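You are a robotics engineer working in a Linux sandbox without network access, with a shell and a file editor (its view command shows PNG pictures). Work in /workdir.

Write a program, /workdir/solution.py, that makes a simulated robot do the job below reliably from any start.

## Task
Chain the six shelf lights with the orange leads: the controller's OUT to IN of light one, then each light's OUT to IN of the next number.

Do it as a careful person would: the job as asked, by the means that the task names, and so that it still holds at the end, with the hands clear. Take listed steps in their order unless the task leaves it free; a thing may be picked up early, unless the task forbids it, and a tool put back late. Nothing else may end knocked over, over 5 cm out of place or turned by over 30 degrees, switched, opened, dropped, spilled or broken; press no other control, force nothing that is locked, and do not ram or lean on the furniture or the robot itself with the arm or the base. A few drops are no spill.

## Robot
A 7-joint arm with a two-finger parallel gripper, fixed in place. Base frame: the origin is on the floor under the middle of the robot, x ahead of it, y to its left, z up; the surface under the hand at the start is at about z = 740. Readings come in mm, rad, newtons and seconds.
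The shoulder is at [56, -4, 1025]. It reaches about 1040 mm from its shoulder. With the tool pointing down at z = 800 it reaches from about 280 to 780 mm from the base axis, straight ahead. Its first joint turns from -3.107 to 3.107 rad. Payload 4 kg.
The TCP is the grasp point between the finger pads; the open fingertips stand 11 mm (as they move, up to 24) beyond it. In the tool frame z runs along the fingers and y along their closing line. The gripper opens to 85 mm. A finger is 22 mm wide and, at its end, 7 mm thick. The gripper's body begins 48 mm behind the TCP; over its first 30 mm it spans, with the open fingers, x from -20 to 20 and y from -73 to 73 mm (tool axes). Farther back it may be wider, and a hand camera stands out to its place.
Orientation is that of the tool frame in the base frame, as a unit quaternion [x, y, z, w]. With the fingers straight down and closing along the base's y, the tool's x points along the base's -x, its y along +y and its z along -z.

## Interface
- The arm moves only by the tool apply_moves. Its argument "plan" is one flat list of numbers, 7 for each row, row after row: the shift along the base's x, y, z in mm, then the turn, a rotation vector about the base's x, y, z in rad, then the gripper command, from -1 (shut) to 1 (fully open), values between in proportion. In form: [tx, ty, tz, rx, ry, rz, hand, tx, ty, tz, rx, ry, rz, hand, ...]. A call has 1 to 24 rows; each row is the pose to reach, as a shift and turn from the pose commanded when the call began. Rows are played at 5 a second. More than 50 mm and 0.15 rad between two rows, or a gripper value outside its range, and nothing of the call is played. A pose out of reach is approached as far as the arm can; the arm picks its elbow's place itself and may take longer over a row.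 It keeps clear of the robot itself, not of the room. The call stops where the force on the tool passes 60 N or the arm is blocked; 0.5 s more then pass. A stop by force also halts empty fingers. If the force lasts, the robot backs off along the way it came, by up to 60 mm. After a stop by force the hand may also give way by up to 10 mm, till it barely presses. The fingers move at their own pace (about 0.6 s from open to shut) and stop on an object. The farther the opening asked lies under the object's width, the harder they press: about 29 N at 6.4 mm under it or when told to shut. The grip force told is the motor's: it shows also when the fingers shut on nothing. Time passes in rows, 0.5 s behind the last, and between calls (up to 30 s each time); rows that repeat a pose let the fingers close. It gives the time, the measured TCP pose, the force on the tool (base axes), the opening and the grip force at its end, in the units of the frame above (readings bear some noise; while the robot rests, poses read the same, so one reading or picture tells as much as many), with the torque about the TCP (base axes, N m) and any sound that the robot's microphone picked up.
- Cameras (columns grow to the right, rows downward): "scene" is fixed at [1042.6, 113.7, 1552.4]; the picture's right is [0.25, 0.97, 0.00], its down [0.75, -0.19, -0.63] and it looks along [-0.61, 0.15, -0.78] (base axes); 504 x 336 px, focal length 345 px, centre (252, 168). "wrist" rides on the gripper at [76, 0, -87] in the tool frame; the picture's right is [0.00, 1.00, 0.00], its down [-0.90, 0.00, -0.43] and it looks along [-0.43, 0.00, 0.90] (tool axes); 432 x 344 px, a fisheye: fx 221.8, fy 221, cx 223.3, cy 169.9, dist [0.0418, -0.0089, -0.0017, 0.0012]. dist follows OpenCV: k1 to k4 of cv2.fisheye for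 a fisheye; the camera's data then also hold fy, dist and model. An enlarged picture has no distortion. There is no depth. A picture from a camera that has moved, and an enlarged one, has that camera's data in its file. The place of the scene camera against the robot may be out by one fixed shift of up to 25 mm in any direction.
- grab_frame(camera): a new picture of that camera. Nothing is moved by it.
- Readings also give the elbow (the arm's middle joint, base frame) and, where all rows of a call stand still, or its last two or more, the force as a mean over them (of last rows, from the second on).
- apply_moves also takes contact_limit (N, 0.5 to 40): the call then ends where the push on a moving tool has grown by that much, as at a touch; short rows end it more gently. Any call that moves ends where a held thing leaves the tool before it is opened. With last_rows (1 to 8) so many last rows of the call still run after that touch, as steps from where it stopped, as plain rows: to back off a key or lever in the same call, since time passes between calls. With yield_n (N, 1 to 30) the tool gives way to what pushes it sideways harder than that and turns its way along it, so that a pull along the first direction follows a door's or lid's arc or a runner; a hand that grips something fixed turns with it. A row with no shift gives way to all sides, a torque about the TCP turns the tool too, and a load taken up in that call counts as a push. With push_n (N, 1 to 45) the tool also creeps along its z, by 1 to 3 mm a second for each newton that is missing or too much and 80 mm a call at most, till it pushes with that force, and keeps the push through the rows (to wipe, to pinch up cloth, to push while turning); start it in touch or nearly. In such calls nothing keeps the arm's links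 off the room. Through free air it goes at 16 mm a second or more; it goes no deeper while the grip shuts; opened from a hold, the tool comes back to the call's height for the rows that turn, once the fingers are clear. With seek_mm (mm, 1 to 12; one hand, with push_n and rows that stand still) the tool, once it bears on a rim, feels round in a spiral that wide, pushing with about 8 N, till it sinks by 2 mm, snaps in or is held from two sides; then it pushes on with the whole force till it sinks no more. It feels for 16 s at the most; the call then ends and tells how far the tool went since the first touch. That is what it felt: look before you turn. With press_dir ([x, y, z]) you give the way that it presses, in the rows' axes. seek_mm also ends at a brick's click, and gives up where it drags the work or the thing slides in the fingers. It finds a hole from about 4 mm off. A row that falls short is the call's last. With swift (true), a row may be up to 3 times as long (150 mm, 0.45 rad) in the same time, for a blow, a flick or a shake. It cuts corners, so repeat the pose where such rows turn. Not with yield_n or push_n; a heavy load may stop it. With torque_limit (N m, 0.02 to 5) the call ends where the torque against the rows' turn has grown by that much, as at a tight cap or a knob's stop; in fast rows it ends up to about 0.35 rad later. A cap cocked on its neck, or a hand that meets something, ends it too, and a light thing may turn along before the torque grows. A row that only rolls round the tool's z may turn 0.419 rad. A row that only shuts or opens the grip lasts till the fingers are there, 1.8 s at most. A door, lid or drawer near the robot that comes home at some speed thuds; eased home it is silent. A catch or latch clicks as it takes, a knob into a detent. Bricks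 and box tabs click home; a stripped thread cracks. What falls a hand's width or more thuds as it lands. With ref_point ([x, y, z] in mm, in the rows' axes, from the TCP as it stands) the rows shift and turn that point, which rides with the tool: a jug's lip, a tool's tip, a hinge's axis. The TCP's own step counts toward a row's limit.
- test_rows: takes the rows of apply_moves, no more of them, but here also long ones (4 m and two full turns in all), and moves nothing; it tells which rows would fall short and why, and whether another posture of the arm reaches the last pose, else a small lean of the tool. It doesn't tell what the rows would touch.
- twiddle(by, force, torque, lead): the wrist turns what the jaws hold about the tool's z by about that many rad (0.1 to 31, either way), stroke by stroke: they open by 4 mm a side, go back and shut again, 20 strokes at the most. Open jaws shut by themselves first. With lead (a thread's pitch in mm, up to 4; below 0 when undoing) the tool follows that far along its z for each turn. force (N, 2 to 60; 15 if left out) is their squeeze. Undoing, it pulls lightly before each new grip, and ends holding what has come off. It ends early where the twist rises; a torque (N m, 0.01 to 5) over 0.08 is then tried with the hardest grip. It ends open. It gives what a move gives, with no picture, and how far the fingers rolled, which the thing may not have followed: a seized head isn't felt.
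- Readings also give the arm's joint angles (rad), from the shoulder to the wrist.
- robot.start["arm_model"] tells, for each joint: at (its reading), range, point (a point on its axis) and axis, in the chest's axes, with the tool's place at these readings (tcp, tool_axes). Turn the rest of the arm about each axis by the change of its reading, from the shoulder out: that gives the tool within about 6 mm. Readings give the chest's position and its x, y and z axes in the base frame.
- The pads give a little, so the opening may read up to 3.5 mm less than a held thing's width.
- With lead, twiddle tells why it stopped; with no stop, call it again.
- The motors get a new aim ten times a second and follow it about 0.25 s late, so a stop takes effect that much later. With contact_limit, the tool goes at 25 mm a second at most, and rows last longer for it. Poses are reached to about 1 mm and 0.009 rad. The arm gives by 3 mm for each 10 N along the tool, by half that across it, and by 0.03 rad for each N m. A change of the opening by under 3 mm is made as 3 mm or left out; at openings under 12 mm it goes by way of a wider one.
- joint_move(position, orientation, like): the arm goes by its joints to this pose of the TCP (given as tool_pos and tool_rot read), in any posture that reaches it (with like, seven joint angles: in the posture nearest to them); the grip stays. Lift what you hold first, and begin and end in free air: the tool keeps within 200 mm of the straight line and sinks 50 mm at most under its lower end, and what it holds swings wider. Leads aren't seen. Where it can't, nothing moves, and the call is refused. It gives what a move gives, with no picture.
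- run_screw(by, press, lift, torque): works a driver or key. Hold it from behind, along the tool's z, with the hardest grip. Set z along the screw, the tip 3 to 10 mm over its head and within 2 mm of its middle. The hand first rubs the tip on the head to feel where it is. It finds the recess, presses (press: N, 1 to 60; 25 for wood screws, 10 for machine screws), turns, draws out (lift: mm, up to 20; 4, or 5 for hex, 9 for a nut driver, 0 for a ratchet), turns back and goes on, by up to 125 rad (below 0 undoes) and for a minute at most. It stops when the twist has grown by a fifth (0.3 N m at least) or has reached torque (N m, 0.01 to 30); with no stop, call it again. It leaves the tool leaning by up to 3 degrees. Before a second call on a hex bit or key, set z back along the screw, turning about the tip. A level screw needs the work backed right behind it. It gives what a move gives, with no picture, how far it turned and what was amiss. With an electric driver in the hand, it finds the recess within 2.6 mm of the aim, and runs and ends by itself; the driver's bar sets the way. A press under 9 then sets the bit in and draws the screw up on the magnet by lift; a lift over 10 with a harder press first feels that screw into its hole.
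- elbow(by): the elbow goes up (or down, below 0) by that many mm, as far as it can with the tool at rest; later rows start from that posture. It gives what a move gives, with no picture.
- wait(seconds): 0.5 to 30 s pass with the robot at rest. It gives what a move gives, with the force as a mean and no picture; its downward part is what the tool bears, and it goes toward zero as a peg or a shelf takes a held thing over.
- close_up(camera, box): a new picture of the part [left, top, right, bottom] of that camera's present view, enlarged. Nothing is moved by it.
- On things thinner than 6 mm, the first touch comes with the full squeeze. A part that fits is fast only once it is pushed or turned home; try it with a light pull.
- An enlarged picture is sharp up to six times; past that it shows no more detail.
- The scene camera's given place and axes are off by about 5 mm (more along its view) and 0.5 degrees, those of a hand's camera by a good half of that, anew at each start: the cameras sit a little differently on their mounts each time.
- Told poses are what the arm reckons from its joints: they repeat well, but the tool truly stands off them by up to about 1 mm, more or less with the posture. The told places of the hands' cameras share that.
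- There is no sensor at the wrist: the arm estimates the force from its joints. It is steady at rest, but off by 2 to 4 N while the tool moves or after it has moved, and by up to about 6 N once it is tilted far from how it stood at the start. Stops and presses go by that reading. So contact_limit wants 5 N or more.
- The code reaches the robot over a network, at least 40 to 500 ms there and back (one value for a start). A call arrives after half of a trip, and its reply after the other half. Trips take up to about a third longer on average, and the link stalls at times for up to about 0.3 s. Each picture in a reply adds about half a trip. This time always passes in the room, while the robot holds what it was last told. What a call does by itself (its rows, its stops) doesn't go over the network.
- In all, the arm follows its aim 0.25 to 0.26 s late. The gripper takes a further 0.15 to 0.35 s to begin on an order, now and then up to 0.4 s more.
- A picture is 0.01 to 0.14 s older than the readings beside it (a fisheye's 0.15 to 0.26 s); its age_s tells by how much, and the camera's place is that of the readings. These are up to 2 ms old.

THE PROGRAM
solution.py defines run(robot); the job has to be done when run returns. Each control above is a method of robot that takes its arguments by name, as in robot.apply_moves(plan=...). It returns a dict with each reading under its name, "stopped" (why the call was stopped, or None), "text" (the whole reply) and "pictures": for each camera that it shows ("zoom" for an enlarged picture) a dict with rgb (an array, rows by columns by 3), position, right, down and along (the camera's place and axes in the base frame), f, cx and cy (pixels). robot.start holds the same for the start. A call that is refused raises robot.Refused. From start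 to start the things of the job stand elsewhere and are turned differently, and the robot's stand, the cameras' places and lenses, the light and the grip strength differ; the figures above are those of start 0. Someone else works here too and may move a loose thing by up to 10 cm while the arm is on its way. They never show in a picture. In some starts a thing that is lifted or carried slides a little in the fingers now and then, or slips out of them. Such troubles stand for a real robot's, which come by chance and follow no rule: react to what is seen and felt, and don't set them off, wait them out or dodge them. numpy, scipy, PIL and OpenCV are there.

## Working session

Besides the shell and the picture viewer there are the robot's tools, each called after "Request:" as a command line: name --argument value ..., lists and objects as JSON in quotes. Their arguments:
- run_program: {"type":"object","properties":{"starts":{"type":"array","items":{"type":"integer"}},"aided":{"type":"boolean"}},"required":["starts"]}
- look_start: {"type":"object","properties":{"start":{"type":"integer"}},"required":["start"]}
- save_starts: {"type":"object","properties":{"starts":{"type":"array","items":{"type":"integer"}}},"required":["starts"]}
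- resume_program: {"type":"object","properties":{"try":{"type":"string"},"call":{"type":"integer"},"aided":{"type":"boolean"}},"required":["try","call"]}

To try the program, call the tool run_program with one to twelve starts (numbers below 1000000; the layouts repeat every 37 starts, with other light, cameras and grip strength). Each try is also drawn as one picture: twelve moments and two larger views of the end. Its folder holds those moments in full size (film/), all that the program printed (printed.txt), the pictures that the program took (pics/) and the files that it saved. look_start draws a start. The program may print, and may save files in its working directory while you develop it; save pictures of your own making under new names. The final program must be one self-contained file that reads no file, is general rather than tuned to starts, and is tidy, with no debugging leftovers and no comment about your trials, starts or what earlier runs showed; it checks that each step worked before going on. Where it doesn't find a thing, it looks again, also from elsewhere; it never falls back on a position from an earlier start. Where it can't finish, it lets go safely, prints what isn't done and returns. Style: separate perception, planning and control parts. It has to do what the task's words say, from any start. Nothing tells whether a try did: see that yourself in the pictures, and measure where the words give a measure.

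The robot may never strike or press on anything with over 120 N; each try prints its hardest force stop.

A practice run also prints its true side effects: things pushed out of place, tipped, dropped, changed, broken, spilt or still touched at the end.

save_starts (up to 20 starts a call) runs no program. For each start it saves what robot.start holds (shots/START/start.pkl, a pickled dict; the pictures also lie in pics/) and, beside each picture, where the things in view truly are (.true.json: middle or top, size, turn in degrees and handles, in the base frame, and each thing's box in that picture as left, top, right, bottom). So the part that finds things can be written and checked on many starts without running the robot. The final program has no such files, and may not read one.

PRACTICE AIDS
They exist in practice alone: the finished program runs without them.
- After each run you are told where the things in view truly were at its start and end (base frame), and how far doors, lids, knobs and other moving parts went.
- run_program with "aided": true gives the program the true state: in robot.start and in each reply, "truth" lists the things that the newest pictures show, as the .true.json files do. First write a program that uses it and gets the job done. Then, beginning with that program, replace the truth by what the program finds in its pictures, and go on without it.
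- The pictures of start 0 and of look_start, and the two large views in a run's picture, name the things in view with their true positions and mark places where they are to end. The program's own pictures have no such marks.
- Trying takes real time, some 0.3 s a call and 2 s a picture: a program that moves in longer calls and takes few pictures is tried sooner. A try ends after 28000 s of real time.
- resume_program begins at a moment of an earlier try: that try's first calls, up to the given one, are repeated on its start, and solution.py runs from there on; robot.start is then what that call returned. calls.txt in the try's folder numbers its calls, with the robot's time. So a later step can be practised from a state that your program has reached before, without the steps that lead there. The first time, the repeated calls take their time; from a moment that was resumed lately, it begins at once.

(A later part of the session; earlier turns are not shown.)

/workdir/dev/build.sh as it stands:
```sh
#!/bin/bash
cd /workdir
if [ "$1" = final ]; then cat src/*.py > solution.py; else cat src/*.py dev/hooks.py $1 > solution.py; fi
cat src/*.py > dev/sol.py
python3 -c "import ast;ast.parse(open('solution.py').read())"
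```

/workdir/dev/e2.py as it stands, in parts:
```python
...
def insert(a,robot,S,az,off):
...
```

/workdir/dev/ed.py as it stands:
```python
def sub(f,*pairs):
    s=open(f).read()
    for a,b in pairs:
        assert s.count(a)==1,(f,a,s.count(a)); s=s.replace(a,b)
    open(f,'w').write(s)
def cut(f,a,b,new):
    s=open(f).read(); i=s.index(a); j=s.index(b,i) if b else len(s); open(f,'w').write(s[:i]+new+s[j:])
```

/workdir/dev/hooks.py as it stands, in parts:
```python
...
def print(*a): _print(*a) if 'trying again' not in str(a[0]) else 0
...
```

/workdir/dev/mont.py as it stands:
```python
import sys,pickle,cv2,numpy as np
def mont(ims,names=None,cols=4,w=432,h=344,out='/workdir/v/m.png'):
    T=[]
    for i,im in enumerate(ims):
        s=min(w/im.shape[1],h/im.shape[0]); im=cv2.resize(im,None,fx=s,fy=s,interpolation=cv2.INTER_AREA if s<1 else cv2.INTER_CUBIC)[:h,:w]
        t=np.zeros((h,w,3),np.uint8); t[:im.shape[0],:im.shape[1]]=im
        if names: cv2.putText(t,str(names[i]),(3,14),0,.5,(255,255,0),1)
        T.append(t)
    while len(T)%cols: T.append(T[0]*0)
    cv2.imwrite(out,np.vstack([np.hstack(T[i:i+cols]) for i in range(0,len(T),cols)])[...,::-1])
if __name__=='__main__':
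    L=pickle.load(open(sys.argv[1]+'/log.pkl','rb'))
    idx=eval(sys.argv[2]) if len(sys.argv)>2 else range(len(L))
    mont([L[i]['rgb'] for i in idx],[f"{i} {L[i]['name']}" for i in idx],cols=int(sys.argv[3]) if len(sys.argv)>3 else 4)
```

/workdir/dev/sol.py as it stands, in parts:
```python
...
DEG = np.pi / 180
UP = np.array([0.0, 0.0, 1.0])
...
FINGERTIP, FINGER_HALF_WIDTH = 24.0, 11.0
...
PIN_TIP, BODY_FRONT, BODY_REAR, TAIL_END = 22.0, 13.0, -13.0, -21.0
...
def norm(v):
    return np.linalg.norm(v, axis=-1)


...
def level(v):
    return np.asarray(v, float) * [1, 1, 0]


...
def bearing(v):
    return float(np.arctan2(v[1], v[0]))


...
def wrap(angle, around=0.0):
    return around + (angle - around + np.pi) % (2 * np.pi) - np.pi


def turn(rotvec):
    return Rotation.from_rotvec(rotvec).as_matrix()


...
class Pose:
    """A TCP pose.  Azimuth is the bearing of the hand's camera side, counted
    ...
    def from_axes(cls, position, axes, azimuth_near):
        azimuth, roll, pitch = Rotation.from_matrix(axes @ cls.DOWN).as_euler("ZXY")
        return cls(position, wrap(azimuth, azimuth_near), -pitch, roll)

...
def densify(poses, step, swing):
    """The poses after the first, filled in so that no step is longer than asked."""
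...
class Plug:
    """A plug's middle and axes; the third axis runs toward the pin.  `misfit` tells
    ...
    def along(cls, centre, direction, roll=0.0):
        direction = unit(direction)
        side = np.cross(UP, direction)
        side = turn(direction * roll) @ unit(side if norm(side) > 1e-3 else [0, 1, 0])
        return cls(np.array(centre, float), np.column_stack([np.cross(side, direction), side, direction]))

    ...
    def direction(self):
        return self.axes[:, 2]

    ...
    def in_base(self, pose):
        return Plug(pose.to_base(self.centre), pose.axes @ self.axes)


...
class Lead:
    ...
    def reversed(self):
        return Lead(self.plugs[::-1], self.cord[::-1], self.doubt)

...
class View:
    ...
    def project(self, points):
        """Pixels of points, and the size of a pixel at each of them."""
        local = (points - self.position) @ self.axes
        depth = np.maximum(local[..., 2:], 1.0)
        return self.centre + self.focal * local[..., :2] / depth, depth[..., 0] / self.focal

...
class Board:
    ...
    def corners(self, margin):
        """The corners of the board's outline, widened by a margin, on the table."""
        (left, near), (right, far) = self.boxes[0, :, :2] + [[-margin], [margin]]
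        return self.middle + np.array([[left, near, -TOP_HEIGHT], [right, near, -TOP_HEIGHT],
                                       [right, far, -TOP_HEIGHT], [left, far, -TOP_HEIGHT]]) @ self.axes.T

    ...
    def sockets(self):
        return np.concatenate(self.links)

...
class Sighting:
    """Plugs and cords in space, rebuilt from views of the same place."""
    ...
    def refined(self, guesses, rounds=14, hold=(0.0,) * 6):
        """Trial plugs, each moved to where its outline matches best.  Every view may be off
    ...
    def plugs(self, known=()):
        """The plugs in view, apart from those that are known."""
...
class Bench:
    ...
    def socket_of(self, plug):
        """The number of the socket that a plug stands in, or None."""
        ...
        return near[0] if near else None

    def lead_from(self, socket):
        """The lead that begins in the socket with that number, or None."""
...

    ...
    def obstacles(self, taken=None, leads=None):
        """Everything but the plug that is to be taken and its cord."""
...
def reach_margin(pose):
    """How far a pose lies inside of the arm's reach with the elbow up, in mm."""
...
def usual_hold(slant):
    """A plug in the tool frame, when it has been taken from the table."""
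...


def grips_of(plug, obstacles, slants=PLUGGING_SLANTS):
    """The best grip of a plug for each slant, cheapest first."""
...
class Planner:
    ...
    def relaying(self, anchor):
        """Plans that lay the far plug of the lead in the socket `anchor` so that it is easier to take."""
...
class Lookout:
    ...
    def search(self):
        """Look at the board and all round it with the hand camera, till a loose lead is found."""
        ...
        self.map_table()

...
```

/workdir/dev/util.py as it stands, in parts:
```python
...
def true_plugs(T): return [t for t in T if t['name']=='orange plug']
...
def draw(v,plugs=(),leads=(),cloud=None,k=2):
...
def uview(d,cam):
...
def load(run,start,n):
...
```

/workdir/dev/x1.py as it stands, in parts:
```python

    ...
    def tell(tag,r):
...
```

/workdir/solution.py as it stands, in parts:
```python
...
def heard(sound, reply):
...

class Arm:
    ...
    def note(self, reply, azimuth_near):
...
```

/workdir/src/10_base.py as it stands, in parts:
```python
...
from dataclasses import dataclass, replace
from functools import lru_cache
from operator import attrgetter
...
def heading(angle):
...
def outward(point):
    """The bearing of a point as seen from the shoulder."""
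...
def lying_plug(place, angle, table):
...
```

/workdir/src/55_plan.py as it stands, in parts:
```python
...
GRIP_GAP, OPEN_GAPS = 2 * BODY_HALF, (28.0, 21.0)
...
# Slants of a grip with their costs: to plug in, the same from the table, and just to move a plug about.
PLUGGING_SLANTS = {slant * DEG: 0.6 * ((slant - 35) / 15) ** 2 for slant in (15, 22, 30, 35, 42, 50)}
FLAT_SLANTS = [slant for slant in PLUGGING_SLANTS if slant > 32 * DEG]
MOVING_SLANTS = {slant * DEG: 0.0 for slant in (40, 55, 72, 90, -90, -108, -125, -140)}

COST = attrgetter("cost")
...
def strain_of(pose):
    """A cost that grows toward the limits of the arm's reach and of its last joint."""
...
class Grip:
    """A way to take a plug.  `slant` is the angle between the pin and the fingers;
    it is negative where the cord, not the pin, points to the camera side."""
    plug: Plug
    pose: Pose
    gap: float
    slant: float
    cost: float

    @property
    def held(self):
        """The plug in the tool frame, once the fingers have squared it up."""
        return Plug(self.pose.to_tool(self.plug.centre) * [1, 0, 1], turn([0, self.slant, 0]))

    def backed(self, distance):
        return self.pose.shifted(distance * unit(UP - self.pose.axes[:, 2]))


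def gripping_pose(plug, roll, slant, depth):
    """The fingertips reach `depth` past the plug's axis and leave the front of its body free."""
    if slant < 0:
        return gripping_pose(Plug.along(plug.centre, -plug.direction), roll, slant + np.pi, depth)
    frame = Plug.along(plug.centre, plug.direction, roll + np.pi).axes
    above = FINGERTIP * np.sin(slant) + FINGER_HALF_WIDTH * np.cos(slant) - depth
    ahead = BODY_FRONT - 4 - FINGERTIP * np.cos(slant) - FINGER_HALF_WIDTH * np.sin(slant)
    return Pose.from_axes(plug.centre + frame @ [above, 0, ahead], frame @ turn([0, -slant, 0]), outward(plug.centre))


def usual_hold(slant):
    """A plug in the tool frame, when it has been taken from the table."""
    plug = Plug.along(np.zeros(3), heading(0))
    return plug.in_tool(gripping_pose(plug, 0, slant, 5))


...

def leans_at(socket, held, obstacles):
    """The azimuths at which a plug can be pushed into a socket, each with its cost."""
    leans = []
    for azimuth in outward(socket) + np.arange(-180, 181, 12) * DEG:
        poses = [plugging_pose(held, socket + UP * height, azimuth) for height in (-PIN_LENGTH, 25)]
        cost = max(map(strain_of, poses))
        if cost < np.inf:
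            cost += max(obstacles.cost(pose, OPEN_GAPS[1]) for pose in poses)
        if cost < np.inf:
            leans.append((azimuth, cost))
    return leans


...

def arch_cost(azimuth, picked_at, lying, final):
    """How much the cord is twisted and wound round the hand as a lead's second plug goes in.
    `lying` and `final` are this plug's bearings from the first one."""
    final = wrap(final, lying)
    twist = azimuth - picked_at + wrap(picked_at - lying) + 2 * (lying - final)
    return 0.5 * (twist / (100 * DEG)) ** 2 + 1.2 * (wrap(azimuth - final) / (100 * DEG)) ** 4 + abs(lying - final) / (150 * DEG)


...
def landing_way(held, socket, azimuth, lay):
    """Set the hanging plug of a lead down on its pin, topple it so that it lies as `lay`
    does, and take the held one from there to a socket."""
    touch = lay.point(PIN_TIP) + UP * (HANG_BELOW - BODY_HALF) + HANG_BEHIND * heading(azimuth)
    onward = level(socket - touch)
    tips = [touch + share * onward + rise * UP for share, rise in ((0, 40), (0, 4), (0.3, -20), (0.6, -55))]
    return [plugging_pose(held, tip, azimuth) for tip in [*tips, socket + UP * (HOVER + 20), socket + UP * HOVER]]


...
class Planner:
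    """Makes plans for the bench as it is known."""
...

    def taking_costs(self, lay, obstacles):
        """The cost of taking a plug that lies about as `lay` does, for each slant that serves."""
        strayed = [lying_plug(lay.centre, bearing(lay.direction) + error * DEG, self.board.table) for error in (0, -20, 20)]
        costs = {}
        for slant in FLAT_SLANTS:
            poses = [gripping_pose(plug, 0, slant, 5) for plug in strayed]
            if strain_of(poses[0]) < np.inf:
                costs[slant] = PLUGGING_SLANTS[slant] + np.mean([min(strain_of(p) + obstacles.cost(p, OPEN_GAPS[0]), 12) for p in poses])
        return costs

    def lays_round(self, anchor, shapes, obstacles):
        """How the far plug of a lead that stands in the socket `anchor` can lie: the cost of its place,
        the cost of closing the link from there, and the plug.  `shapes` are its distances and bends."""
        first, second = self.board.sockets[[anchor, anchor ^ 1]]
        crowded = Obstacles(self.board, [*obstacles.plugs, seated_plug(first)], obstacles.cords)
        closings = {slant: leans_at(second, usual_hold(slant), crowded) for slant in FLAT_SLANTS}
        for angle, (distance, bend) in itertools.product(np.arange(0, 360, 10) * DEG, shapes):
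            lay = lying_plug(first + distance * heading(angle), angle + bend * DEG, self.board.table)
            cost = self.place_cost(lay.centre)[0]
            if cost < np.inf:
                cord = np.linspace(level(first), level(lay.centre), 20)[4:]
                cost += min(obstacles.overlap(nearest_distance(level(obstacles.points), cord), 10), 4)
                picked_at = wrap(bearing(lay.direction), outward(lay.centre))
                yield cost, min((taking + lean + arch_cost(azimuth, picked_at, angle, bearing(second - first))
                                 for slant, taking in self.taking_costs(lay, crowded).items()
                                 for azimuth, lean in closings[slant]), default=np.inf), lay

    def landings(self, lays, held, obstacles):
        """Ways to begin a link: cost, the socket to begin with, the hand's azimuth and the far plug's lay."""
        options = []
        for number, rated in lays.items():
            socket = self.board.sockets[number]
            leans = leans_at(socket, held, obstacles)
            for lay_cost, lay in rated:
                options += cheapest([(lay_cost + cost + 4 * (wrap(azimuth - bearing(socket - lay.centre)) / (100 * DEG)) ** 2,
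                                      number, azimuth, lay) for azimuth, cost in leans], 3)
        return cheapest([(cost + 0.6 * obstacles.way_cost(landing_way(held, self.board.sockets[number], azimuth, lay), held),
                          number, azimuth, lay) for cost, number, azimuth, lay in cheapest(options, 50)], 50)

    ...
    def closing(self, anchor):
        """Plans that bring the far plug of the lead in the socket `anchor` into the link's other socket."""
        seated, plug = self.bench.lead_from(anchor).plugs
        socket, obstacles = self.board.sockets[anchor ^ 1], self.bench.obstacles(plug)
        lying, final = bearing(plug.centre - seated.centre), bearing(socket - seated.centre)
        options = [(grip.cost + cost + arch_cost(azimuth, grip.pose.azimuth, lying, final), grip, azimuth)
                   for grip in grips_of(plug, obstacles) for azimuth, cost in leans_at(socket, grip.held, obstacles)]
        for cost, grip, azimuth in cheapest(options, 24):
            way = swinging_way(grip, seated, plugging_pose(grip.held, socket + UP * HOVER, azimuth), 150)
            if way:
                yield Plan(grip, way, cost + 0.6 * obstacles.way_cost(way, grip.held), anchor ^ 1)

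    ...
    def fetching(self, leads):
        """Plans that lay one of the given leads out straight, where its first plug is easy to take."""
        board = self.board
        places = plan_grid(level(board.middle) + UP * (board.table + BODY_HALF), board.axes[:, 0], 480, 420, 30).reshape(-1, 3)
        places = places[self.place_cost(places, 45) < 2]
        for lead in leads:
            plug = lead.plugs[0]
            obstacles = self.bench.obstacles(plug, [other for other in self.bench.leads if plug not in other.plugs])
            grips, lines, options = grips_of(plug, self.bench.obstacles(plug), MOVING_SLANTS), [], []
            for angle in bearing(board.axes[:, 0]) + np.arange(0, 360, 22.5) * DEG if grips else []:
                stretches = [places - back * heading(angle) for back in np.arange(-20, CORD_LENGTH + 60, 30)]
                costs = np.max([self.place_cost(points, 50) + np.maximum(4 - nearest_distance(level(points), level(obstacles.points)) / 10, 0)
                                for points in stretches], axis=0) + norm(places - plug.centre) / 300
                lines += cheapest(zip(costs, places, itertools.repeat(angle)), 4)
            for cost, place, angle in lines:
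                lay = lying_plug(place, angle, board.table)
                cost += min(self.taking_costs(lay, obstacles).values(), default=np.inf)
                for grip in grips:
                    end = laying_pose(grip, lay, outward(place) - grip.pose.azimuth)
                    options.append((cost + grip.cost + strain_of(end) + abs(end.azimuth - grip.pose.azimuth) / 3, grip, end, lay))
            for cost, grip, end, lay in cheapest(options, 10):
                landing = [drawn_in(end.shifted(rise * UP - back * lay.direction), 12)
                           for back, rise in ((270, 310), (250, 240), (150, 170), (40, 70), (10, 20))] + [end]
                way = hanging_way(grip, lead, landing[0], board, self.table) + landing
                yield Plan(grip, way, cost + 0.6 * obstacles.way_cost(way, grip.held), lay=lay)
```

View /workdir/v/m.png

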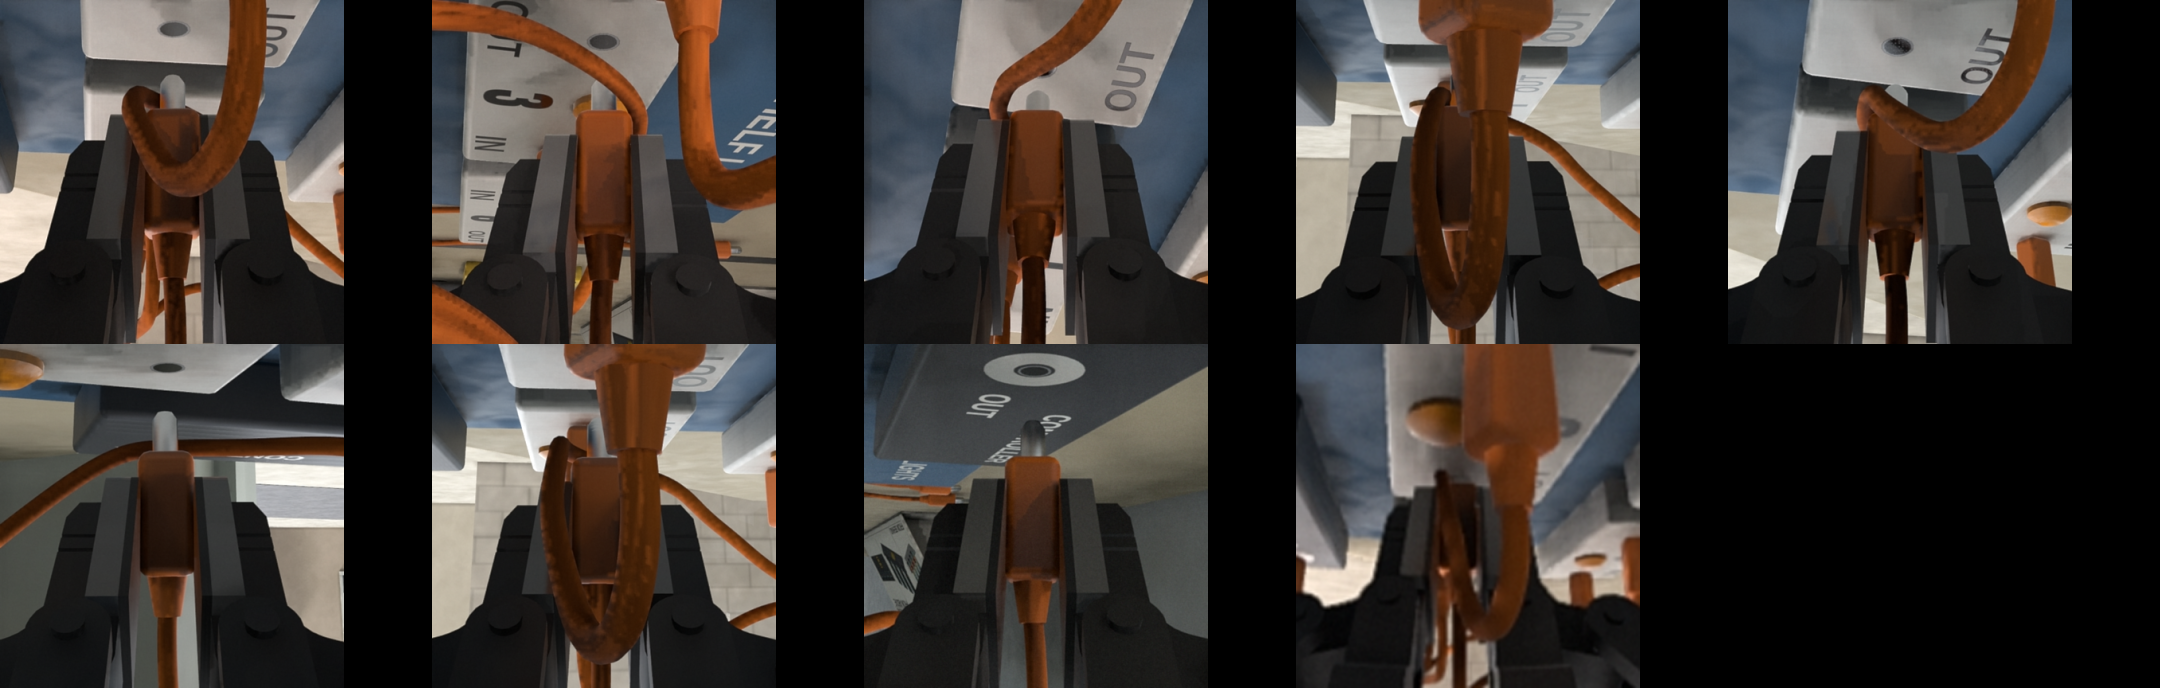

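```bash
cd /workdir && cat > dev/t19.py <<'E'
from util import *
ims=[];names=[]
for s,n,k in ((2,33,6),(2,36,6),(0,27,6),(0,30,6),(0,33,6),(8,14,0)):
    d=load(14,s,n)
    for v in d['views'][:4]:
        c,sz=v.project(d['board'].sockets[k]+15*UP); r=int(45/sz)
        ims.append(cv2.getRectSubPix(np.clip(v.rgb,0,255).astype(np.uint8),(2*r,2*r),tuple(map(float,c)))); names.append((s,n))
mont(ims,names,cols=8,w=220,h=220)
E
python3 dev/t19.py
```

```text
(no output)
```

View /workdir/v/m.png

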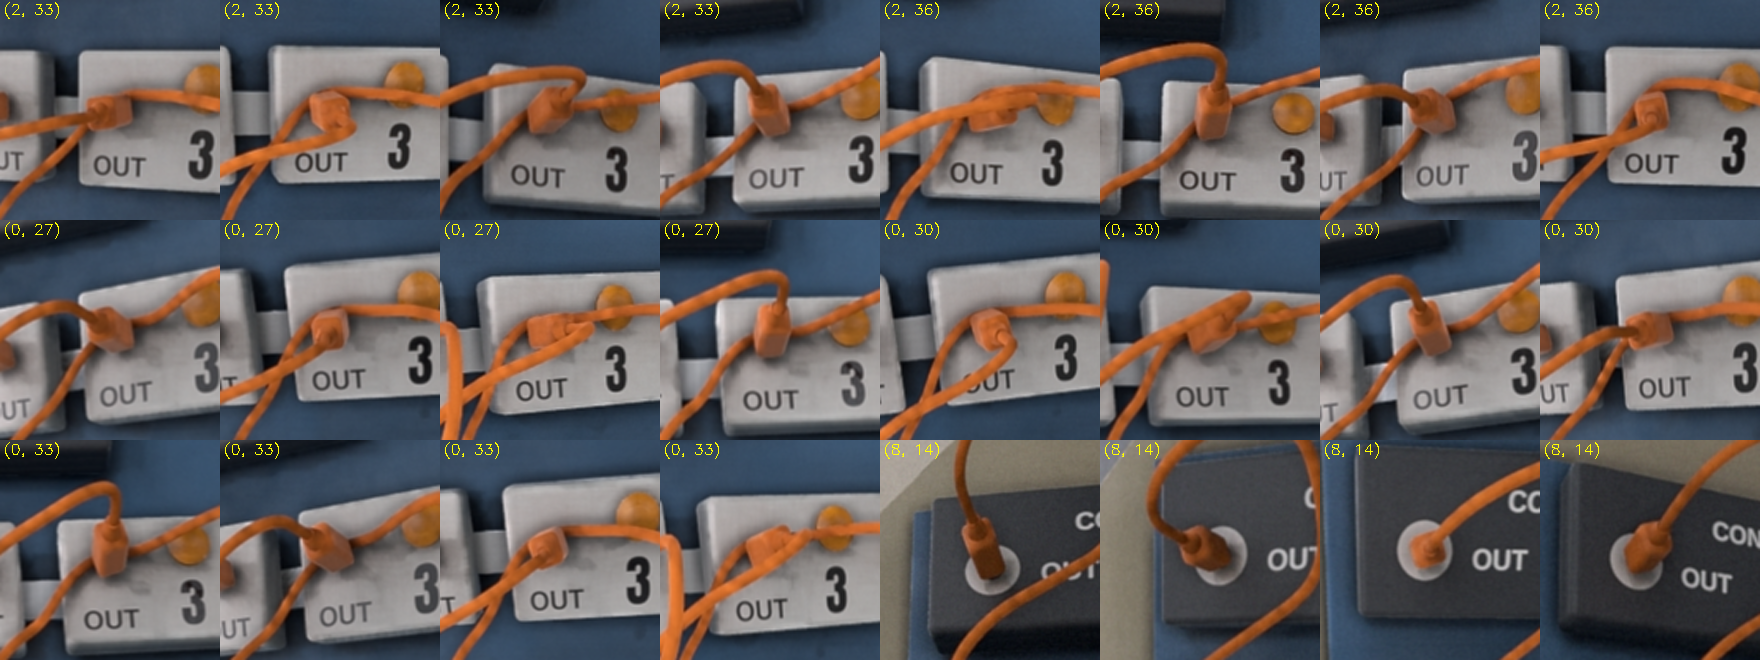

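```bash
cd /workdir
cat > dev/t20.py <<'E'
from util import *
import re
for s in (0,1,2,3,7,8,9,11):
    L=open(f'/workdir/runs/014_start{s}/log.txt').read().split('\n'); plan=None
    for i,l in enumerate(L):
        if '] plan' in l: plan=l
        if 'FAIL' in l: plan=None
        m=re.search(r'look (\d+)',l)
        if not m or not plan or 'spot None' in plan: continue
        d=load(14,s,int(m[1])); b=d['board']; B=d['after']
        u,v,a=map(int,re.search(r'spot \(\[(-?\d+), (-?\d+)\], (-?\d+)',plan).groups()); sock=re.search(r'-> (\w+)',plan)[1]; slant=re.search(r'slant (\S+)',plan)[1]; az=int(re.search(r'-> \w+ az (\S+)',plan)[1]); plan=None
        P=b.inputs[2]+b.axes@[u,v,-30]; A=a*DEG+bearing(b.axes[:,1])
        ls=[w for l in B.leads for w in (l,l.reversed()) if B.socket_of(w.plugs[0]) is not None and B.socket_of(w.plugs[1]) is None]
        if not ls: continue
        an,p=ls[0].plugs
        sg=Sighting(d['views'],b); raw=sg.refined([p])[0]
        T=[t for v in d['views'] for t in true_plugs(v.picture['truth'])]; t=min(T,key=lambda t:norm(np.array(t['centre'])-p.centre))
        s0=bearing(P-an.centre); s1=bearing(p.centre-an.centre)
        print(s,m[1],sock,slant,f"D {norm(level(P-an.centre)):.0f}>{norm(level(p.centre-an.centre)):.0f} dside {wrap(s1-s0)/DEG:.0f} bend {wrap(A-s0)/DEG:.0f}>{wrap(bearing(p.direction)-s0)/DEG:.0f}",f"az {wrap(az*DEG+bearing(b.axes[:,1])-s0-np.pi)/DEG:.0f}" if sock!='None' else '',f"| pitch {-np.arcsin(raw.direction[2])/DEG:.0f}/{90-t['tilt']} z {raw.centre[2]-b.table:.1f}/{t['centre'][2]-740:.0f}")
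E
python3 dev/t20.py > /tmp/o.txt; grep None /tmp/o.txt; grep -v None /tmp/o.txt
```

```text
1 8 None -90 D 191>209 dside -2 bend -30>12  | pitch 4/3 z 7.6/7
2 8 None -90 D 191>199 dside -3 bend -30>19  | pitch 7/3 z 8.6/8
2 10 None 72 D 191>202 dside 1 bend -30>13  | pitch 7/6 z 7.3/7
2 18 None -90 D 190>206 dside -2 bend -30>-10  | pitch 22/21 z 10.4/11
3 14 None -90 D 190>205 dside -2 bend -30>-19  | pitch 21/20 z 9.5/11
3 40 None -90 D 190>208 dside -1 bend -30>5  | pitch 23/21 z 8.8/10
7 9 None -90 D 191>189 dside -4 bend -30>25  | pitch 2/1 z 10.1/9
7 14 None -108 D 190>196 dside -1 bend -30>10  | pitch 7/5 z 6.9/7
7 16 None 90 D 191>197 dside 0 bend -30>9  | pitch 8/6 z 7.0/7
7 18 None -90 D 191>185 dside 1 bend -30>17  | pitch 7/7 z 8.1/8
7 20 None -125 D 191>190 dside -1 bend -30>11  | pitch 6/8 z 7.9/8
7 22 None 90 D 191>192 dside 0 bend -30>11  | pitch 8/8 z 8.5/8
7 27 None 72 D 191>194 dside 0 bend -30>6  | pitch 2/2 z 6.6/6
7 29 None 90 D 166>188 dside -3 bend -55>-26  | pitch -0/0 z 5.9/6
7 37 None 40 D 165>179 dside -1 bend -55>-50  | pitch -1/0 z 6.0/6
7 45 None 55 D 191>223 dside -3 bend -30>-25  | pitch 26/26 z 10.2/11
8 9 None -90 D 190>195 dside -5 bend -30>20  | pitch 3/1 z 9.2/9
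8 11 None 72 D 190>195 dside 0 bend -30>13  | pitch 7/6 z 8.8/8
8 37 None -90 D 203>206 dside -0 bend 0>11  | pitch 19/18 z 10.4/10
9 8 None -90 D 191>210 dside 1 bend -30>15  | pitch 6/4 z 7.1/8
9 19 None -90 D 205>208 dside -0 bend 0>16  | pitch 17/16 z 9.0/9
9 33 None -90 D 206>206 dside -0 bend 0>-25  | pitch 14/13 z 8.4/9
11 8 None -108 D 190>195 dside -3 bend -30>19  | pitch 3/5 z 7.8/7
11 10 None -90 D 190>203 dside -4 bend -31>6  | pitch 13/10 z 9.1/8
11 12 None 72 D 190>196 dside 0 bend -31>12  | pitch 9/10 z 8.5/8
11 14 None -125 D 190>195 dside -2 bend -31>9  | pitch 12/10 z 8.3/8
11 42 None -90 D 190>203 dside 1 bend -30>-2  | pitch -2/0 z 6.7/6
0 6 1 30 D 210>220 dside 11 bend 1>29 az -24 | pitch 1/0 z 7.2/6
0 12 3 35 D 211>229 dside -4 bend 0>-12 az 8 | pitch 9/8 z 8.7/8
0 18 4 35 D 211>226 dside 9 bend 0>17 az -13 | pitch 1/0 z 6.3/6
0 24 7 42 D 210>226 dside 6 bend 1>16 az -15 | pitch 6/0 z 7.4/6
0 39 8 30 D 211>229 dside 8 bend 1>14 az -4 | pitch 3/2 z 6.7/6
0 45 11 35 D 210>227 dside 10 bend 0>22 az -5 | pitch 6/89 z 7.2/48
1 6 1 35 D 211>193 dside -4 bend -0>39 az -43 | pitch -1/0 z 8.3/8
1 14 2 30 D 209>222 dside 10 bend -0>27 az -28 | pitch -0/0 z 5.9/6
1 20 4 30 D 211>224 dside -4 bend 0>-19 az 19 | pitch 3/0 z 6.9/6
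1 26 7 35 D 209>226 dside -6 bend -0>-2 az -21 | pitch 5/0 z 6.6/6
1 32 8 30 D 210>234 dside -6 bend -0>-2 az -10 | pitch 18/0 z 10.3/6
1 46 11 30 D 210>233 dside -0 bend -0>-8 az 16 | pitch 23/24 z 10.5/10
2 6 1 35 D 211>192 dside -4 bend 0>36 az -49 | pitch 2/0 z 6.5/6
2 16 2 35 D 210>213 dside 11 bend 0>35 az -35 | pitch 2/0 z 6.7/6
2 24 4 35 D 210>229 dside 8 bend 0>9 az -2 | pitch 0/0 z 5.7/6
2 30 7 35 D 209>231 dside 6 bend 0>9 az -4 | pitch 2/0 z 6.2/6
2 42 8 42 D 210>234 dside -1 bend -0>-8 az 7 | pitch 17/17 z 10.1/9
2 48 11 35 D 185>227 dside 13 bend 0>27 az -6 | pitch 8/90 z 7.5/48
3 6 1 30 D 210>223 dside 2 bend -0>19 az -26 | pitch 4/2 z 5.8/6
3 12 2 35 D 211>208 dside 9 bend -0>38 az -54 | pitch -1/0 z 5.3/6
3 20 4 35 D 210>234 dside 2 bend -0>6 az -9 | pitch 9/0 z 6.1/6
3 26 7 35 D 210>210 dside 7 bend -0>34 az -50 | pitch 23/20 z 8.6/10
3 32 9 35 D 210>214 dside 4 bend -0>32 az -28 | pitch -0/0 z 5.1/7
3 38 10 30 D 211>217 dside 4 bend -0>27 az -62 | pitch 11/8 z 6.3/8
7 7 1 35 D 211>195 dside -2 bend -0>33 az -58 | pitch 2/0 z 7.9/7
7 25 1 35 D 211>183 dside 2 bend -0>13 az -58 | pitch 1/0 z 7.2/6
7 35 3 30 D 186>227 dside 11 bend -0>19 az -10 | pitch 1/0 z 5.5/6
7 43 4 35 D 211>228 dside 10 bend -0>14 az -6 | pitch 2/0 z 6.4/6
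7 51 7 30 D 210>228 dside 7 bend 0>14 az -10 | pitch 3/0 z 6.6/6
7 57 9 30 D 210>214 dside 10 bend 0>34 az -31 | pitch 2/90 z 6.5/48
7 64 10 35 D 210>228 dside -5 bend 0>-17 az 11 | pitch 21/22 z 10.9/10
8 7 1 35 D 209>193 dside -3 bend -0>36 az -47 | pitch 1/0 z 7.8/6
8 35 2 35 D 208>203 dside 10 bend 0>40 az -53 | pitch -2/0 z 7.9/7
8 43 4 35 D 210>232 dside 1 bend -0>-3 az 4 | pitch 8/7 z 8.2/7
8 52 6 30 D 210>200 dside 3 bend -0>-33 az 76 | pitch 8/6 z 9.0/8
8 58 8 35 D 210>209 dside -8 bend -0>-34 az 36 | pitch 1/0 z 6.7/6
8 66 10 30 D 212>211 dside -7 bend -0>-30 az 43 | pitch 3/89 z 7.4/48
9 6 1 35 D 211>194 dside -4 bend 0>35 az -48 | pitch 1/0 z 6.6/6
9 17 2 35 D 210>208 dside 9 bend 0>38 az -45 | pitch 0/0 z 5.9/6
9 25 4 35 D 211>230 dside -4 bend 1>-6 az 2 | pitch 1/0 z 5.6/6
9 31 6 30 D 211>202 dside -3 bend 0>-39 az 62 | pitch 11/11 z 8.4/9
9 39 8 35 D 210>230 dside -3 bend 0>-15 az 5 | pitch 19/19 z 9.9/10
9 45 10 50 D 210>186 dside -6 bend 0>25 az -87 | pitch 18/90 z 9.5/48
11 6 1 35 D 210>199 dside 5 bend -1>34 az -69 | pitch 3/0 z 10.0/8
11 20 3 30 D 210>225 dside 0 bend -1>-16 az 21 | pitch 6/5 z 8.2/7
11 26 4 35 D 209>229 dside 1 bend -1>-2 az 0 | pitch 3/2 z 6.2/6
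11 40 7 30 D 210>201 dside 6 bend -1>60 az -25 | pitch 2/0 z 7.5/6
11 50 8 35 D 211>209 dside -5 bend -0>-50 az 52 | pitch 17/17 z 11.1/11
11 58 11 35 D 210>233 dside 8 bend -0>14 az 13 | pitch 24/25 z 10.9/11
```

```bash
cd /workdir && cat > dev/t21.py <<'E'
from util import *
ims=[]
for s,n in ((1,36),(1,39),(11,30),(11,33),(7,10)):
    d=load(14,s,n); v=uview(d['view'],d['cam']); b=d['board']; im=draw(v,[Plug(*d['plug'])],k=1)
    for h,c in ((0,(0,255,0)),(12,(255,255,0))):
        C=b.corners(0)+UP*h; P=np.concatenate([np.linspace(C[i],C[(i+1)%4],200) for i in range(4)])
        for q in v.project(P)[0]:
            if abs(q).max()<1000: cv2.circle(im,tuple(map(int,q)),1,c)
    ims.append(im)
mont(ims,cols=5,w=344)
E
python3 dev/t21.py
```

```text
(no output)
```

View /workdir/v/m.png

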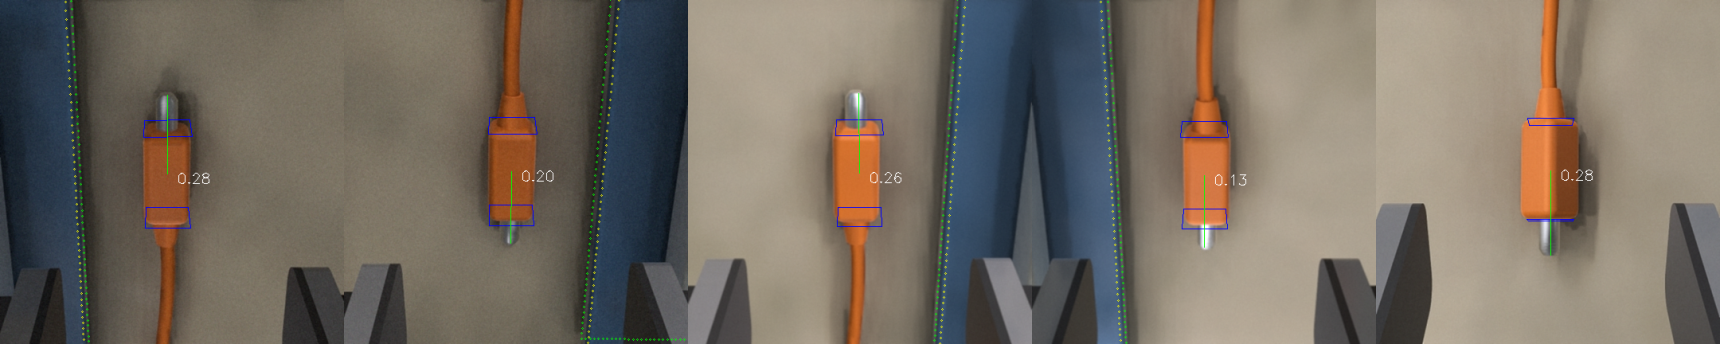

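```bash
cd /workdir && python3 - <<'E'
import sys; sys.path.insert(0,'dev')
from ed import *
sub('src/55_plan.py',
("""PLUGGING_SLANTS = {slant * DEG: 0.6 * ((slant - 35) / 15) ** 2 for slant in (15, 22, 30, 35, 42, 50)}
FLAT_SLANTS = [slant for slant in PLUGGING_SLANTS if slant > 32 * DEG]
""","""PLUGGING_SLANTS = {slant * DEG: 0.5 * ((abs(slant) - 35) / 15) ** 2 for slant in (15, 22, 30, 35, 42, 50, -30, -52, -60, -68)}
FLAT_SLANTS = [slant for slant in PLUGGING_SLANTS if abs(slant) > 32 * DEG]
"""),
("""def leans_at(socket""",'''def lean_of(held, azimuth):
    """The bearing toward which the hand leans when the held plug points down."""
    return azimuth + np.pi * (held.direction[0] < 0)


def leans_at(socket'''),
("def arch_cost(azimuth, picked_at, lying, final):","def arch_cost(held, azimuth, picked_at, lying, final):"),
("    final = wrap(final, lying)\n","    azimuth, picked_at, final = lean_of(held, azimuth), lean_of(held, picked_at), wrap(final, lying)\n"),
("HANG_BEHIND * heading(azimuth)","HANG_BEHIND * heading(lean_of(held, azimuth))"),
("""                picked_at = wrap(bearing(lay.direction), outward(lay.centre))
                yield cost, min((taking + lean + arch_cost(azimuth, picked_at, angle, bearing(second - first))
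                                 for slant, taking in self.taking_costs(lay, crowded).items()
                                 for azimuth, lean in closings[slant]), default=np.inf), lay
""","""                yield cost, min((grip.cost + lean + arch_cost(grip.held, azimuth, grip.pose.azimuth, angle, bearing(second - first))
                                 for grip in self.likely_grips(lay, crowded) for azimuth, lean in closings[grip.slant]), default=np.inf), lay
"""),
("wrap(azimuth - bearing(socket - lay.centre))","wrap(lean_of(held, azimuth) - bearing(socket - lay.centre))"),
("arch_cost(azimuth, grip.pose.azimuth, lying, final)","arch_cost(grip.held, azimuth, grip.pose.azimuth, lying, final)"),
("cost += min(self.taking_costs(lay, obstacles).values(), default=np.inf)","cost += min(map(COST, self.likely_grips(lay, obstacles)), default=np.inf)"),
("    @property\n    def held(self):","    @cached_property\n    def held(self):"),
)
sub('src/10_base.py',("from functools import lru_cache","from functools import cached_property, lru_cache"))
cut('src/55_plan.py',"    def taking_costs","    def lays_round",'''    def likely_grips(self, lay, obstacles):
        """The grips of a plug that is going to lie about as `lay` does."""
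        strayed = [lying_plug(lay.centre, bearing(lay.direction) + error * DEG, self.board.table) for error in (0, -28, 28)]
        for slant in FLAT_SLANTS:
            poses = [gripping_pose(plug, 0, slant, 5) for plug in strayed]
            if strain_of(poses[0]) < np.inf:
                cost = np.mean([min(strain_of(pose) + obstacles.cost(pose, OPEN_GAPS[0]), 12) for pose in poses])
                yield Grip(lay, poses[0], OPEN_GAPS[0], slant, PLUGGING_SLANTS[slant] + cost)

''')
E
dev/build.sh; cat > dev/t22.py <<'E'
from util import *
import re
def desc(p,b):
    if not p: return None
    A=lambda a:round((a-bearing(b.axes[:,1]))/DEG); uv=lambda q:np.rint((q-b.inputs[2])@b.axes)[:2]
    g=p.grip; return f"c {p.cost:.1f} g {g.cost:.1f} {uv(g.plug.centre)} sl {g.slant/DEG:.0f} az {A(g.pose.azimuth)}->{A(p.way[-1].azimuth)} s{p.socket}"+(f" lay {uv(p.lay.centre)} {A(bearing(p.lay.direction))}" if p.lay else '')
if __name__=='__main__':
  for s,n in ((1,6),(2,6),(2,16),(3,12),(3,38),(7,7),(7,35),(7,43),(8,7),(9,6),(9,17),(9,31),(11,6),(11,40),(0,24),(2,30)):
    d=load(14,s,n); B=d['after']; b=d['board']; P=Planner(B,d['table'])
    a=[i for i in range(12) if B.standing[i] and not B.standing[i^1]][0]; t=time.time()
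    print(s,n,a,desc(min(P.closing(a),key=COST,default=None),b),f'{time.time()-t:.1f}s')
E
python3 dev/t22.py
```

```text
1 6 1 None 0.2s
2 6 1 None 0.3s
2 16 2 None 0.4s
3 12 2 None 0.3s
3 38 10 c 16.2 g 2.0 [  88. -131.] sl 50 az 150->-152 s11 1.2s
7 7 1 None 0.3s
7 35 3 c 14.3 g 0.5 [-130. -185.] sl 35 az 153->176 s2 2.0s
7 43 4 c 13.3 g 0.6 [ -93. -156.] sl 42 az 139->165 s5 1.7s
8 7 1 None 0.3s
9 6 1 None 0.3s
9 17 2 None 0.4s
9 31 6 None 0.3s
11 6 1 None 0.3s
11 40 7 None 0.4s
0 24 7 c 3.4 g 1.0 [ -24. -165.] sl 50 az 147->-88 s6 2.0s
2 30 7 c 3.7 g 0.7 [ -45. -151.] sl 35 az 134->-83 s6 2.0s
```

```bash
cd /workdir && cat > dev/t23.py <<'E'
from util import *
for s,n in ((1,6),(2,16),(3,38),(7,43),(9,31)):
    d=load(14,s,n); B=d['after']; b=d['board']
    a=[i for i in range(12) if B.standing[i] and not B.standing[i^1]][0]
    an,p=B.lead_from(a).plugs; O=B.obstacles(p); A=lambda a:round((a-bearing(b.axes[:,1]))/DEG)
    print(s,n,'heading',A(bearing(p.direction)),'outward',A(outward(p.centre)))
    for sl in (50,58,66,-52,-60,-68,-76):
        pose=gripping_pose(p,0,sl*DEG,5); g=grips_of(p,O,{sl*DEG:0})
        L=leans_at(b.sockets[a^1],usual_hold(sl*DEG),O)
        print('  ',sl,f'{reach_margin(pose):.0f} {O.cost(pose,28):.1f}',g and round(g[0].cost,1),' '.join(f'{A(x)}:{c:.0f}' for x,c in L if c<8))
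E
python3 dev/t23.py | cut -c1-200
```

```text
1 6 heading -186 outward 24
   50 -46 0.0 [] -174:3 -162:1 -150:0 -138:0 -126:0 -114:0 -102:0 114:0 126:0 138:0 150:0 162:0 174:1 186:3
   58 -11 0.0 [] -102:0 114:0 126:0 138:0 150:0 162:0
   66 25 0.0 0.9 114:1 126:0
   -52 -38 inf [] -66:0 -54:0 -42:0 -30:0 -18:0 -6:0 6:0 18:0 30:0 42:0 54:0 66:0 78:0
   -60 -1 inf [] -66:1 -54:0 -42:0 -30:0 -18:0 -6:0 6:0 18:0 30:0 42:0 54:0 66:0 78:1
   -68 37 inf [] -66:1 -54:0
   -76 77 inf [] -54:0
2 16 heading -200 outward 23
   50 6 0.0 [] -166:3 -154:1 -142:0 -130:0 -118:0 -106:0 -94:0 -82:0 -70:0 -58:0 86:0 98:0 110:0 122:0 134:0 146:0 158:0 170:0 182:1 194:3
   58 38 0.0 0.5 -166:4 -154:2 -142:0 -130:0 -118:0 98:0 110:0 122:0 134:0 146:0 158:0 170:0 182:2 194:4
   66 71 0.0 0.5 -142:4 -130:0 98:0 110:0 122:0 134:0 146:0 158:0 170:0 182:2
   -52 13 inf [] -94:0 -82:0 -70:0 -58:0 -46:0 -34:0 -22:0 -10:0 2:0 14:0 26:0 38:0 50:0 62:0 74:0 86:0 98:0 110:0 122:0
   -60 47 inf [] -82:0 -70:0 -58:0 -46:0 -34:0 -22:0 -10:0 2:0 14:0 26:0 38:0 50:0 62:0 74:0 86:0 98:0 110:0
   -68 82 inf [] -82:0 -70:0 -58:0 -46:0 -34:0 -22:0 -10:0 2:0 14:1 26:0 38:0 50:0 62:0
   -76 117 inf [] -82:1 -70:0 -58:0 -46:0 -34:0 -22:0 -10:0 2:0 14:1 26:0 38:0 50:0
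3 38 heading -210 outward -9
   50 62 0.0 1.5 -200:5 -188:4 -176:3 -164:3 -152:4 -140:5 -128:5 -116:6 148:6 160:5
   58 105 0.0 1.4 -188:4 -176:3 -128:7
   66 147 0.0 1.4 
   -52 77 inf [] -8:4 4:4 16:7 28:6 40:8 52:7 64:7
   -60 119 inf [] 4:3 16:3
   -68 162 inf [] 
   -76 204 inf [] 
7 43 heading -221 outward 31
   50 118 0.0 0.5 -183:3 -171:1 -159:0 -147:0 -135:0 -123:0 -111:0 -99:0 105:2 141:0 153:0 165:1 177:3
   58 140 0.0 0.5 -183:3 -171:1 165:1 177:3
   66 161 0.0 0.5 
   -52 123 inf [] -87:1 -75:0 -63:0 -51:0 -39:0 -27:0 -15:0 -3:0 9:0 21:0 33:0 45:0 57:0 69:0 81:0
   -60 146 inf [] -75:6 -63:0 -51:0 -39:0 -27:0 -15:0 -3:0 9:0 21:0 33:0 45:0 57:0 69:0 81:1
   -68 167 inf [] 
   -76 187 inf [] 
9 31 heading -192 outward -17
   50 -7 0.0 [] -186:3 -174:2 -162:0 -150:0 -138:0 -126:0 -114:0 -102:0 -90:0 -78:0 78:8 102:4 150:1 162:2 174:3
   58 46 0.0 3.5 -186:4 -174:2 -162:0 -150:0 -138:0 -126:0 -114:0 150:1 162:2 174:4
   66 86 0.0 3.5 -174:3 -162:1 -150:0 -138:0 -126:0 150:1 162:3
   -52 12 inf [] -114:3 -102:2 -90:1 -78:0 -66:1 -54:1 -42:2 -30:1 -18:1 -6:0 6:0 18:0 30:0 42:0 54:0 66:0 78:0 90:0 102:1
   -60 57 inf [] -30:3 -18:1 -6:1 6:0 18:0 30:0 42:0 54:0 66:0 78:0 90:0
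   -68 99 inf [] -30:4 -18:1 6:1 18:0 30:0 42:0 54:0 66:0
   -76 143 inf [] -30:3 -18:1 6:1 18:0 30:0 42:0 54:0
```

```bash
cd /workdir && python3 - <<'E'
import sys; sys.path.insert(0,'dev')
from ed import *
cut('src/55_plan.py',"def gripping_pose","def usual_hold",'''def gripping_pose(plug, roll, slant, depth):
    """The fingertips reach `depth` past the plug's axis and leave the end of its body free."""
    frame = Plug.along(plug.centre, plug.direction, roll + np.pi).axes
    sine, cosine = abs(np.sin(slant)), abs(np.cos(slant))
    above = FINGERTIP * sine + FINGER_HALF_WIDTH * cosine - depth
    ahead = (BODY_FRONT - 4 - FINGERTIP * cosine - FINGER_HALF_WIDTH * sine) * np.sign(np.cos(slant))
    axes = frame @ turn([0, -abs(slant), 0]) @ turn(UP * np.pi * (slant < 0))
    return Pose.from_axes(plug.centre + frame @ [above, 0, ahead], axes, outward(plug.centre))


''')
sub('src/55_plan.py',("(15, 22, 30, 35, 42, 50, -30, -52, -60, -68)","(15, 22, 30, 35, 42, 50, 58, -30, -42, -52, -60, -68)"),("0.5 * ((abs(slant) - 35) / 15) ** 2","((abs(slant) - 37) / 25) ** 2"))
E
dev/build.sh; python3 dev/t22.py
```

```text
1 6 1 c 10.2 g 2.0 [-144.  -36.] sl -68 az -6->-66 s0 0.7s
2 6 1 c 11.4 g 2.0 [-120.  -58.] sl -68 az 0->-50 s0 0.7s
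2 16 2 c 1.7 g 1.2 [-76. -63.] sl 58 az 160->146 s3 1.5s
3 12 2 c 1.8 g 1.3 [-56. -73.] sl -60 az -9->-34 s3 1.5s
3 38 10 c 16.0 g 1.8 [  88. -131.] sl 50 az 150->-152 s11 1.7s
7 7 1 c 13.3 g 3.3 [-121.  -61.] sl -68 az -3->-48 s0 0.3s
7 35 3 c 4.6 g 0.5 [-130. -185.] sl -42 az -27->80 s2 2.1s
7 43 4 c 5.1 g 1.3 [ -93. -156.] sl -60 az -41->69 s5 1.8s
8 7 1 c 9.9 g 2.0 [-150.  -31.] sl -68 az -11->-72 s0 0.3s
9 6 1 c 10.6 g 2.0 [-140.  -44.] sl -68 az -7->-56 s0 0.3s
9 17 2 c 1.8 g 1.3 [-69. -62.] sl -60 az -14->-29 s3 0.7s
9 31 6 c 2.2 g 1.3 [213. -94.] sl -60 az -12->30 s7 0.7s
11 6 1 c 12.6 g 3.7 [-98. -82.] sl -68 az -1->-57 s0 1.3s
11 40 7 c 13.3 g 1.3 [ -20. -134.] sl -60 az 5->42 s6 0.9s
0 24 7 c 3.2 g 0.8 [ -24. -165.] sl 50 az 147->-88 s6 2.5s
2 30 7 c 3.7 g 0.8 [ -45. -151.] sl 35 az 134->-83 s6 2.3s
```

```bash
cd /workdir && cat > dev/t23.py <<'E'
from t22 import *
for s,n in ((1,6),(7,7),(3,38),(11,40),(8,11)):
    d=load(14,s,n); B=d['after']; b=d['board']; P=Planner(B,d['table'])
    a=[i for i in range(12) if B.standing[i] and not B.standing[i^1]][0]
    an,p=B.lead_from(a).plugs; O=B.obstacles(p); pl=min(P.closing(a),key=COST); g=pl.grip
    print(s,n,desc(pl,b),'arch',round(arch_cost(g.held,pl.way[-1].azimuth,g.pose.azimuth,bearing(p.centre-an.centre),bearing(b.sockets[a^1]-an.centre)),1))
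    D=densify(pl.way,22,.3); print('   strain',np.array([strain_of(q) for q in D])); print('   cost',np.array([O.cost(q,12,g.held) for q in D]))
    print('   ',' '.join(str(np.rint((g.held.in_base(q).centre-b.inputs[2])@b.axes).astype(int)) for q in pl.way))
    print('   relay',desc(min(P.relaying(a),key=COST,default=None),b))
E
python3 dev/t23.py | cut -c1-220
```

```text
1 6 c 10.2 g 2.0 [-144.  -36.] sl -68 az -6->-66 s0 arch 6.7
   strain [0.  0.  0.  0.  0.  0.  0.  0.  0.4 0.  0.  0.  0.  0.2 0.5 0.  0.  0.6 0.  0.  0.  0.  0.  0.7 0.8]
   cost [0. 0. 0. 0. 0. 0. 0. 0. 0. 0. 0. 0. 0. 0. 0. 0. 0. 0. 0. 0. 0. 0. 0. 0. 0.]
    [-138  -31  -10] [-64 -37 162] [-34  86 162] [ 13 130 162] [  8 170  49] [  8 170  34]
   relay c 3.3 g 0.5 [-144.  -36.] sl -90 az -6->-91 sNone lay [-156.  -19.] 95
7 7 c 13.3 g 3.3 [-121.  -61.] sl -68 az -3->-48 s0 arch 9.5
   strain [0.9 0.6 0.4 0.2 0.1 0.  0.  0.2 0.5 0.  0.1 0.2 0.4 0.6 0.8 0.2 0.1 0.4 0.  0.  0.  0.  0.  0.  0.  0. ]
   cost [0. 0. 0. 0. 0. 0. 0. 0. 0. 0. 0. 0. 0. 0. 0. 0. 0. 0. 0. 0. 0. 0. 0. 0. 0. 0.]
    [-116  -55  -10] [-34 -76 162] [-18  50 162] [ 21 111 162] [  8 170  49] [  8 170  34]
   relay c 3.9 g 0.5 [-121.  -61.] sl -90 az -3->-72 sNone lay [-112.  -63.] 114
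3 38 c 16.0 g 1.8 [  88. -131.] sl 50 az 150->-152 s11 arch 7.4
   strain [0.8 0.9 1.  1.  1.1 1.2 1.2 1.3 1.3 0.2 0.  0.  0.  0.  0.  0.  0.  0.  0.  0.  0.6 1.2 1.4 1.1 0.4 0.  0.  0.  0.  0.  0.  0.  0.  0. ]
   cost [0.  0.  0.  0.  0.  0.  0.  0.  0.  0.  0.  0.  0.  0.  0.  0.  0.  0.  0.  0.  0.  0.  0.  0.  0.  0.  0.  0.  0.  0.  0.  0.  2.6 3.4]
    [  94 -126  -10] [166 -72 161] [213   9 161] [260  90 161] [260  90  49] [260  90  34]
   relay c 8.2 g 0.5 [  88. -131.] sl -90 az -30->-113 sNone lay [ 140. -113.] 78
11 40 c 13.3 g 1.3 [ -20. -134.] sl -60 az 5->42 s6 arch 11.5
   strain [0.  0.  0.  0.  0.  0.  0.  0.  0.3 0.  0.  0.  0.  0.  0.  0.  0.  0.  0.  0.  0.  0.  0.  0.  0. ]
   cost [0.  0.  0.  0.  0.  0.  0.  0.  0.  0.  0.  0.  0.  0.  0.  0.  0.  0.  0.  0.  0.  0.  0.5 0.1 0.1]
    [ -14 -129  -10] [ 47 -74 163] [ 89   8 163] [130  90 163] [130  90  49] [130  90  34]
   relay c 9.4 g 0.5 [ -20. -134.] sl -90 az 5->-91 sNone lay [ -25. -110.] 95
8 11 c 8.3 g 1.1 [-144.  -42.] sl -52 az -35->-72 s0 arch 6.2
   strain [0.2 0.1 0.  0.  0.  0.  0.  0.1 0.3 0.2 0.3 0.4 0.5 0.8 0.4 0.4 0.8 0.4 0.2 0.  0.  0.1 0.5 0.5]
   cost [0. 0. 0. 0. 0. 0. 0. 0. 0. 0. 0. 0. 0. 0. 0. 0. 0. 0. 0. 0. 0. 0. 0. 0.]
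    [-138  -36  -10] [-77  -2 163] [-36  94 163] [  9 130 163] [  8 170  49] [  8 170  34]
   relay c 3.8 g 0.5 [-144.  -42.] sl 55 az 145->96 sNone lay [-141.  -37.] 102
```

```bash
cd /workdir && python3 - <<'E'
s=open('dev/x1.py').read()
i=s.index("    z=0\n")
s=s[:i]+'''    print(arm.gap)
    z=0
    for dz in [4,4,4,3,3,3,3,3]:
        z+=dz
        r=robot.apply_moves(plan=[0,0,-dz,0,0,0,-1]*2); arm.note(r,p0.azimuth); tell(z,r)
        if heard('snap',r) or r['stopped']: break
    for dz in [-z]+[-7]*7:
        z+=dz
        r=robot.apply_moves(plan=[0,0,-dz,0,0,0,-1]*2); arm.note(r,p0.azimuth); tell(z,r)
        if heard('pop',r) or r['stopped']: print('pop'); break
'''
open('dev/x1.py','w').write(s)
E
cat src/*.py dev/x1.py > solution.py
```

```text
(no output)
```

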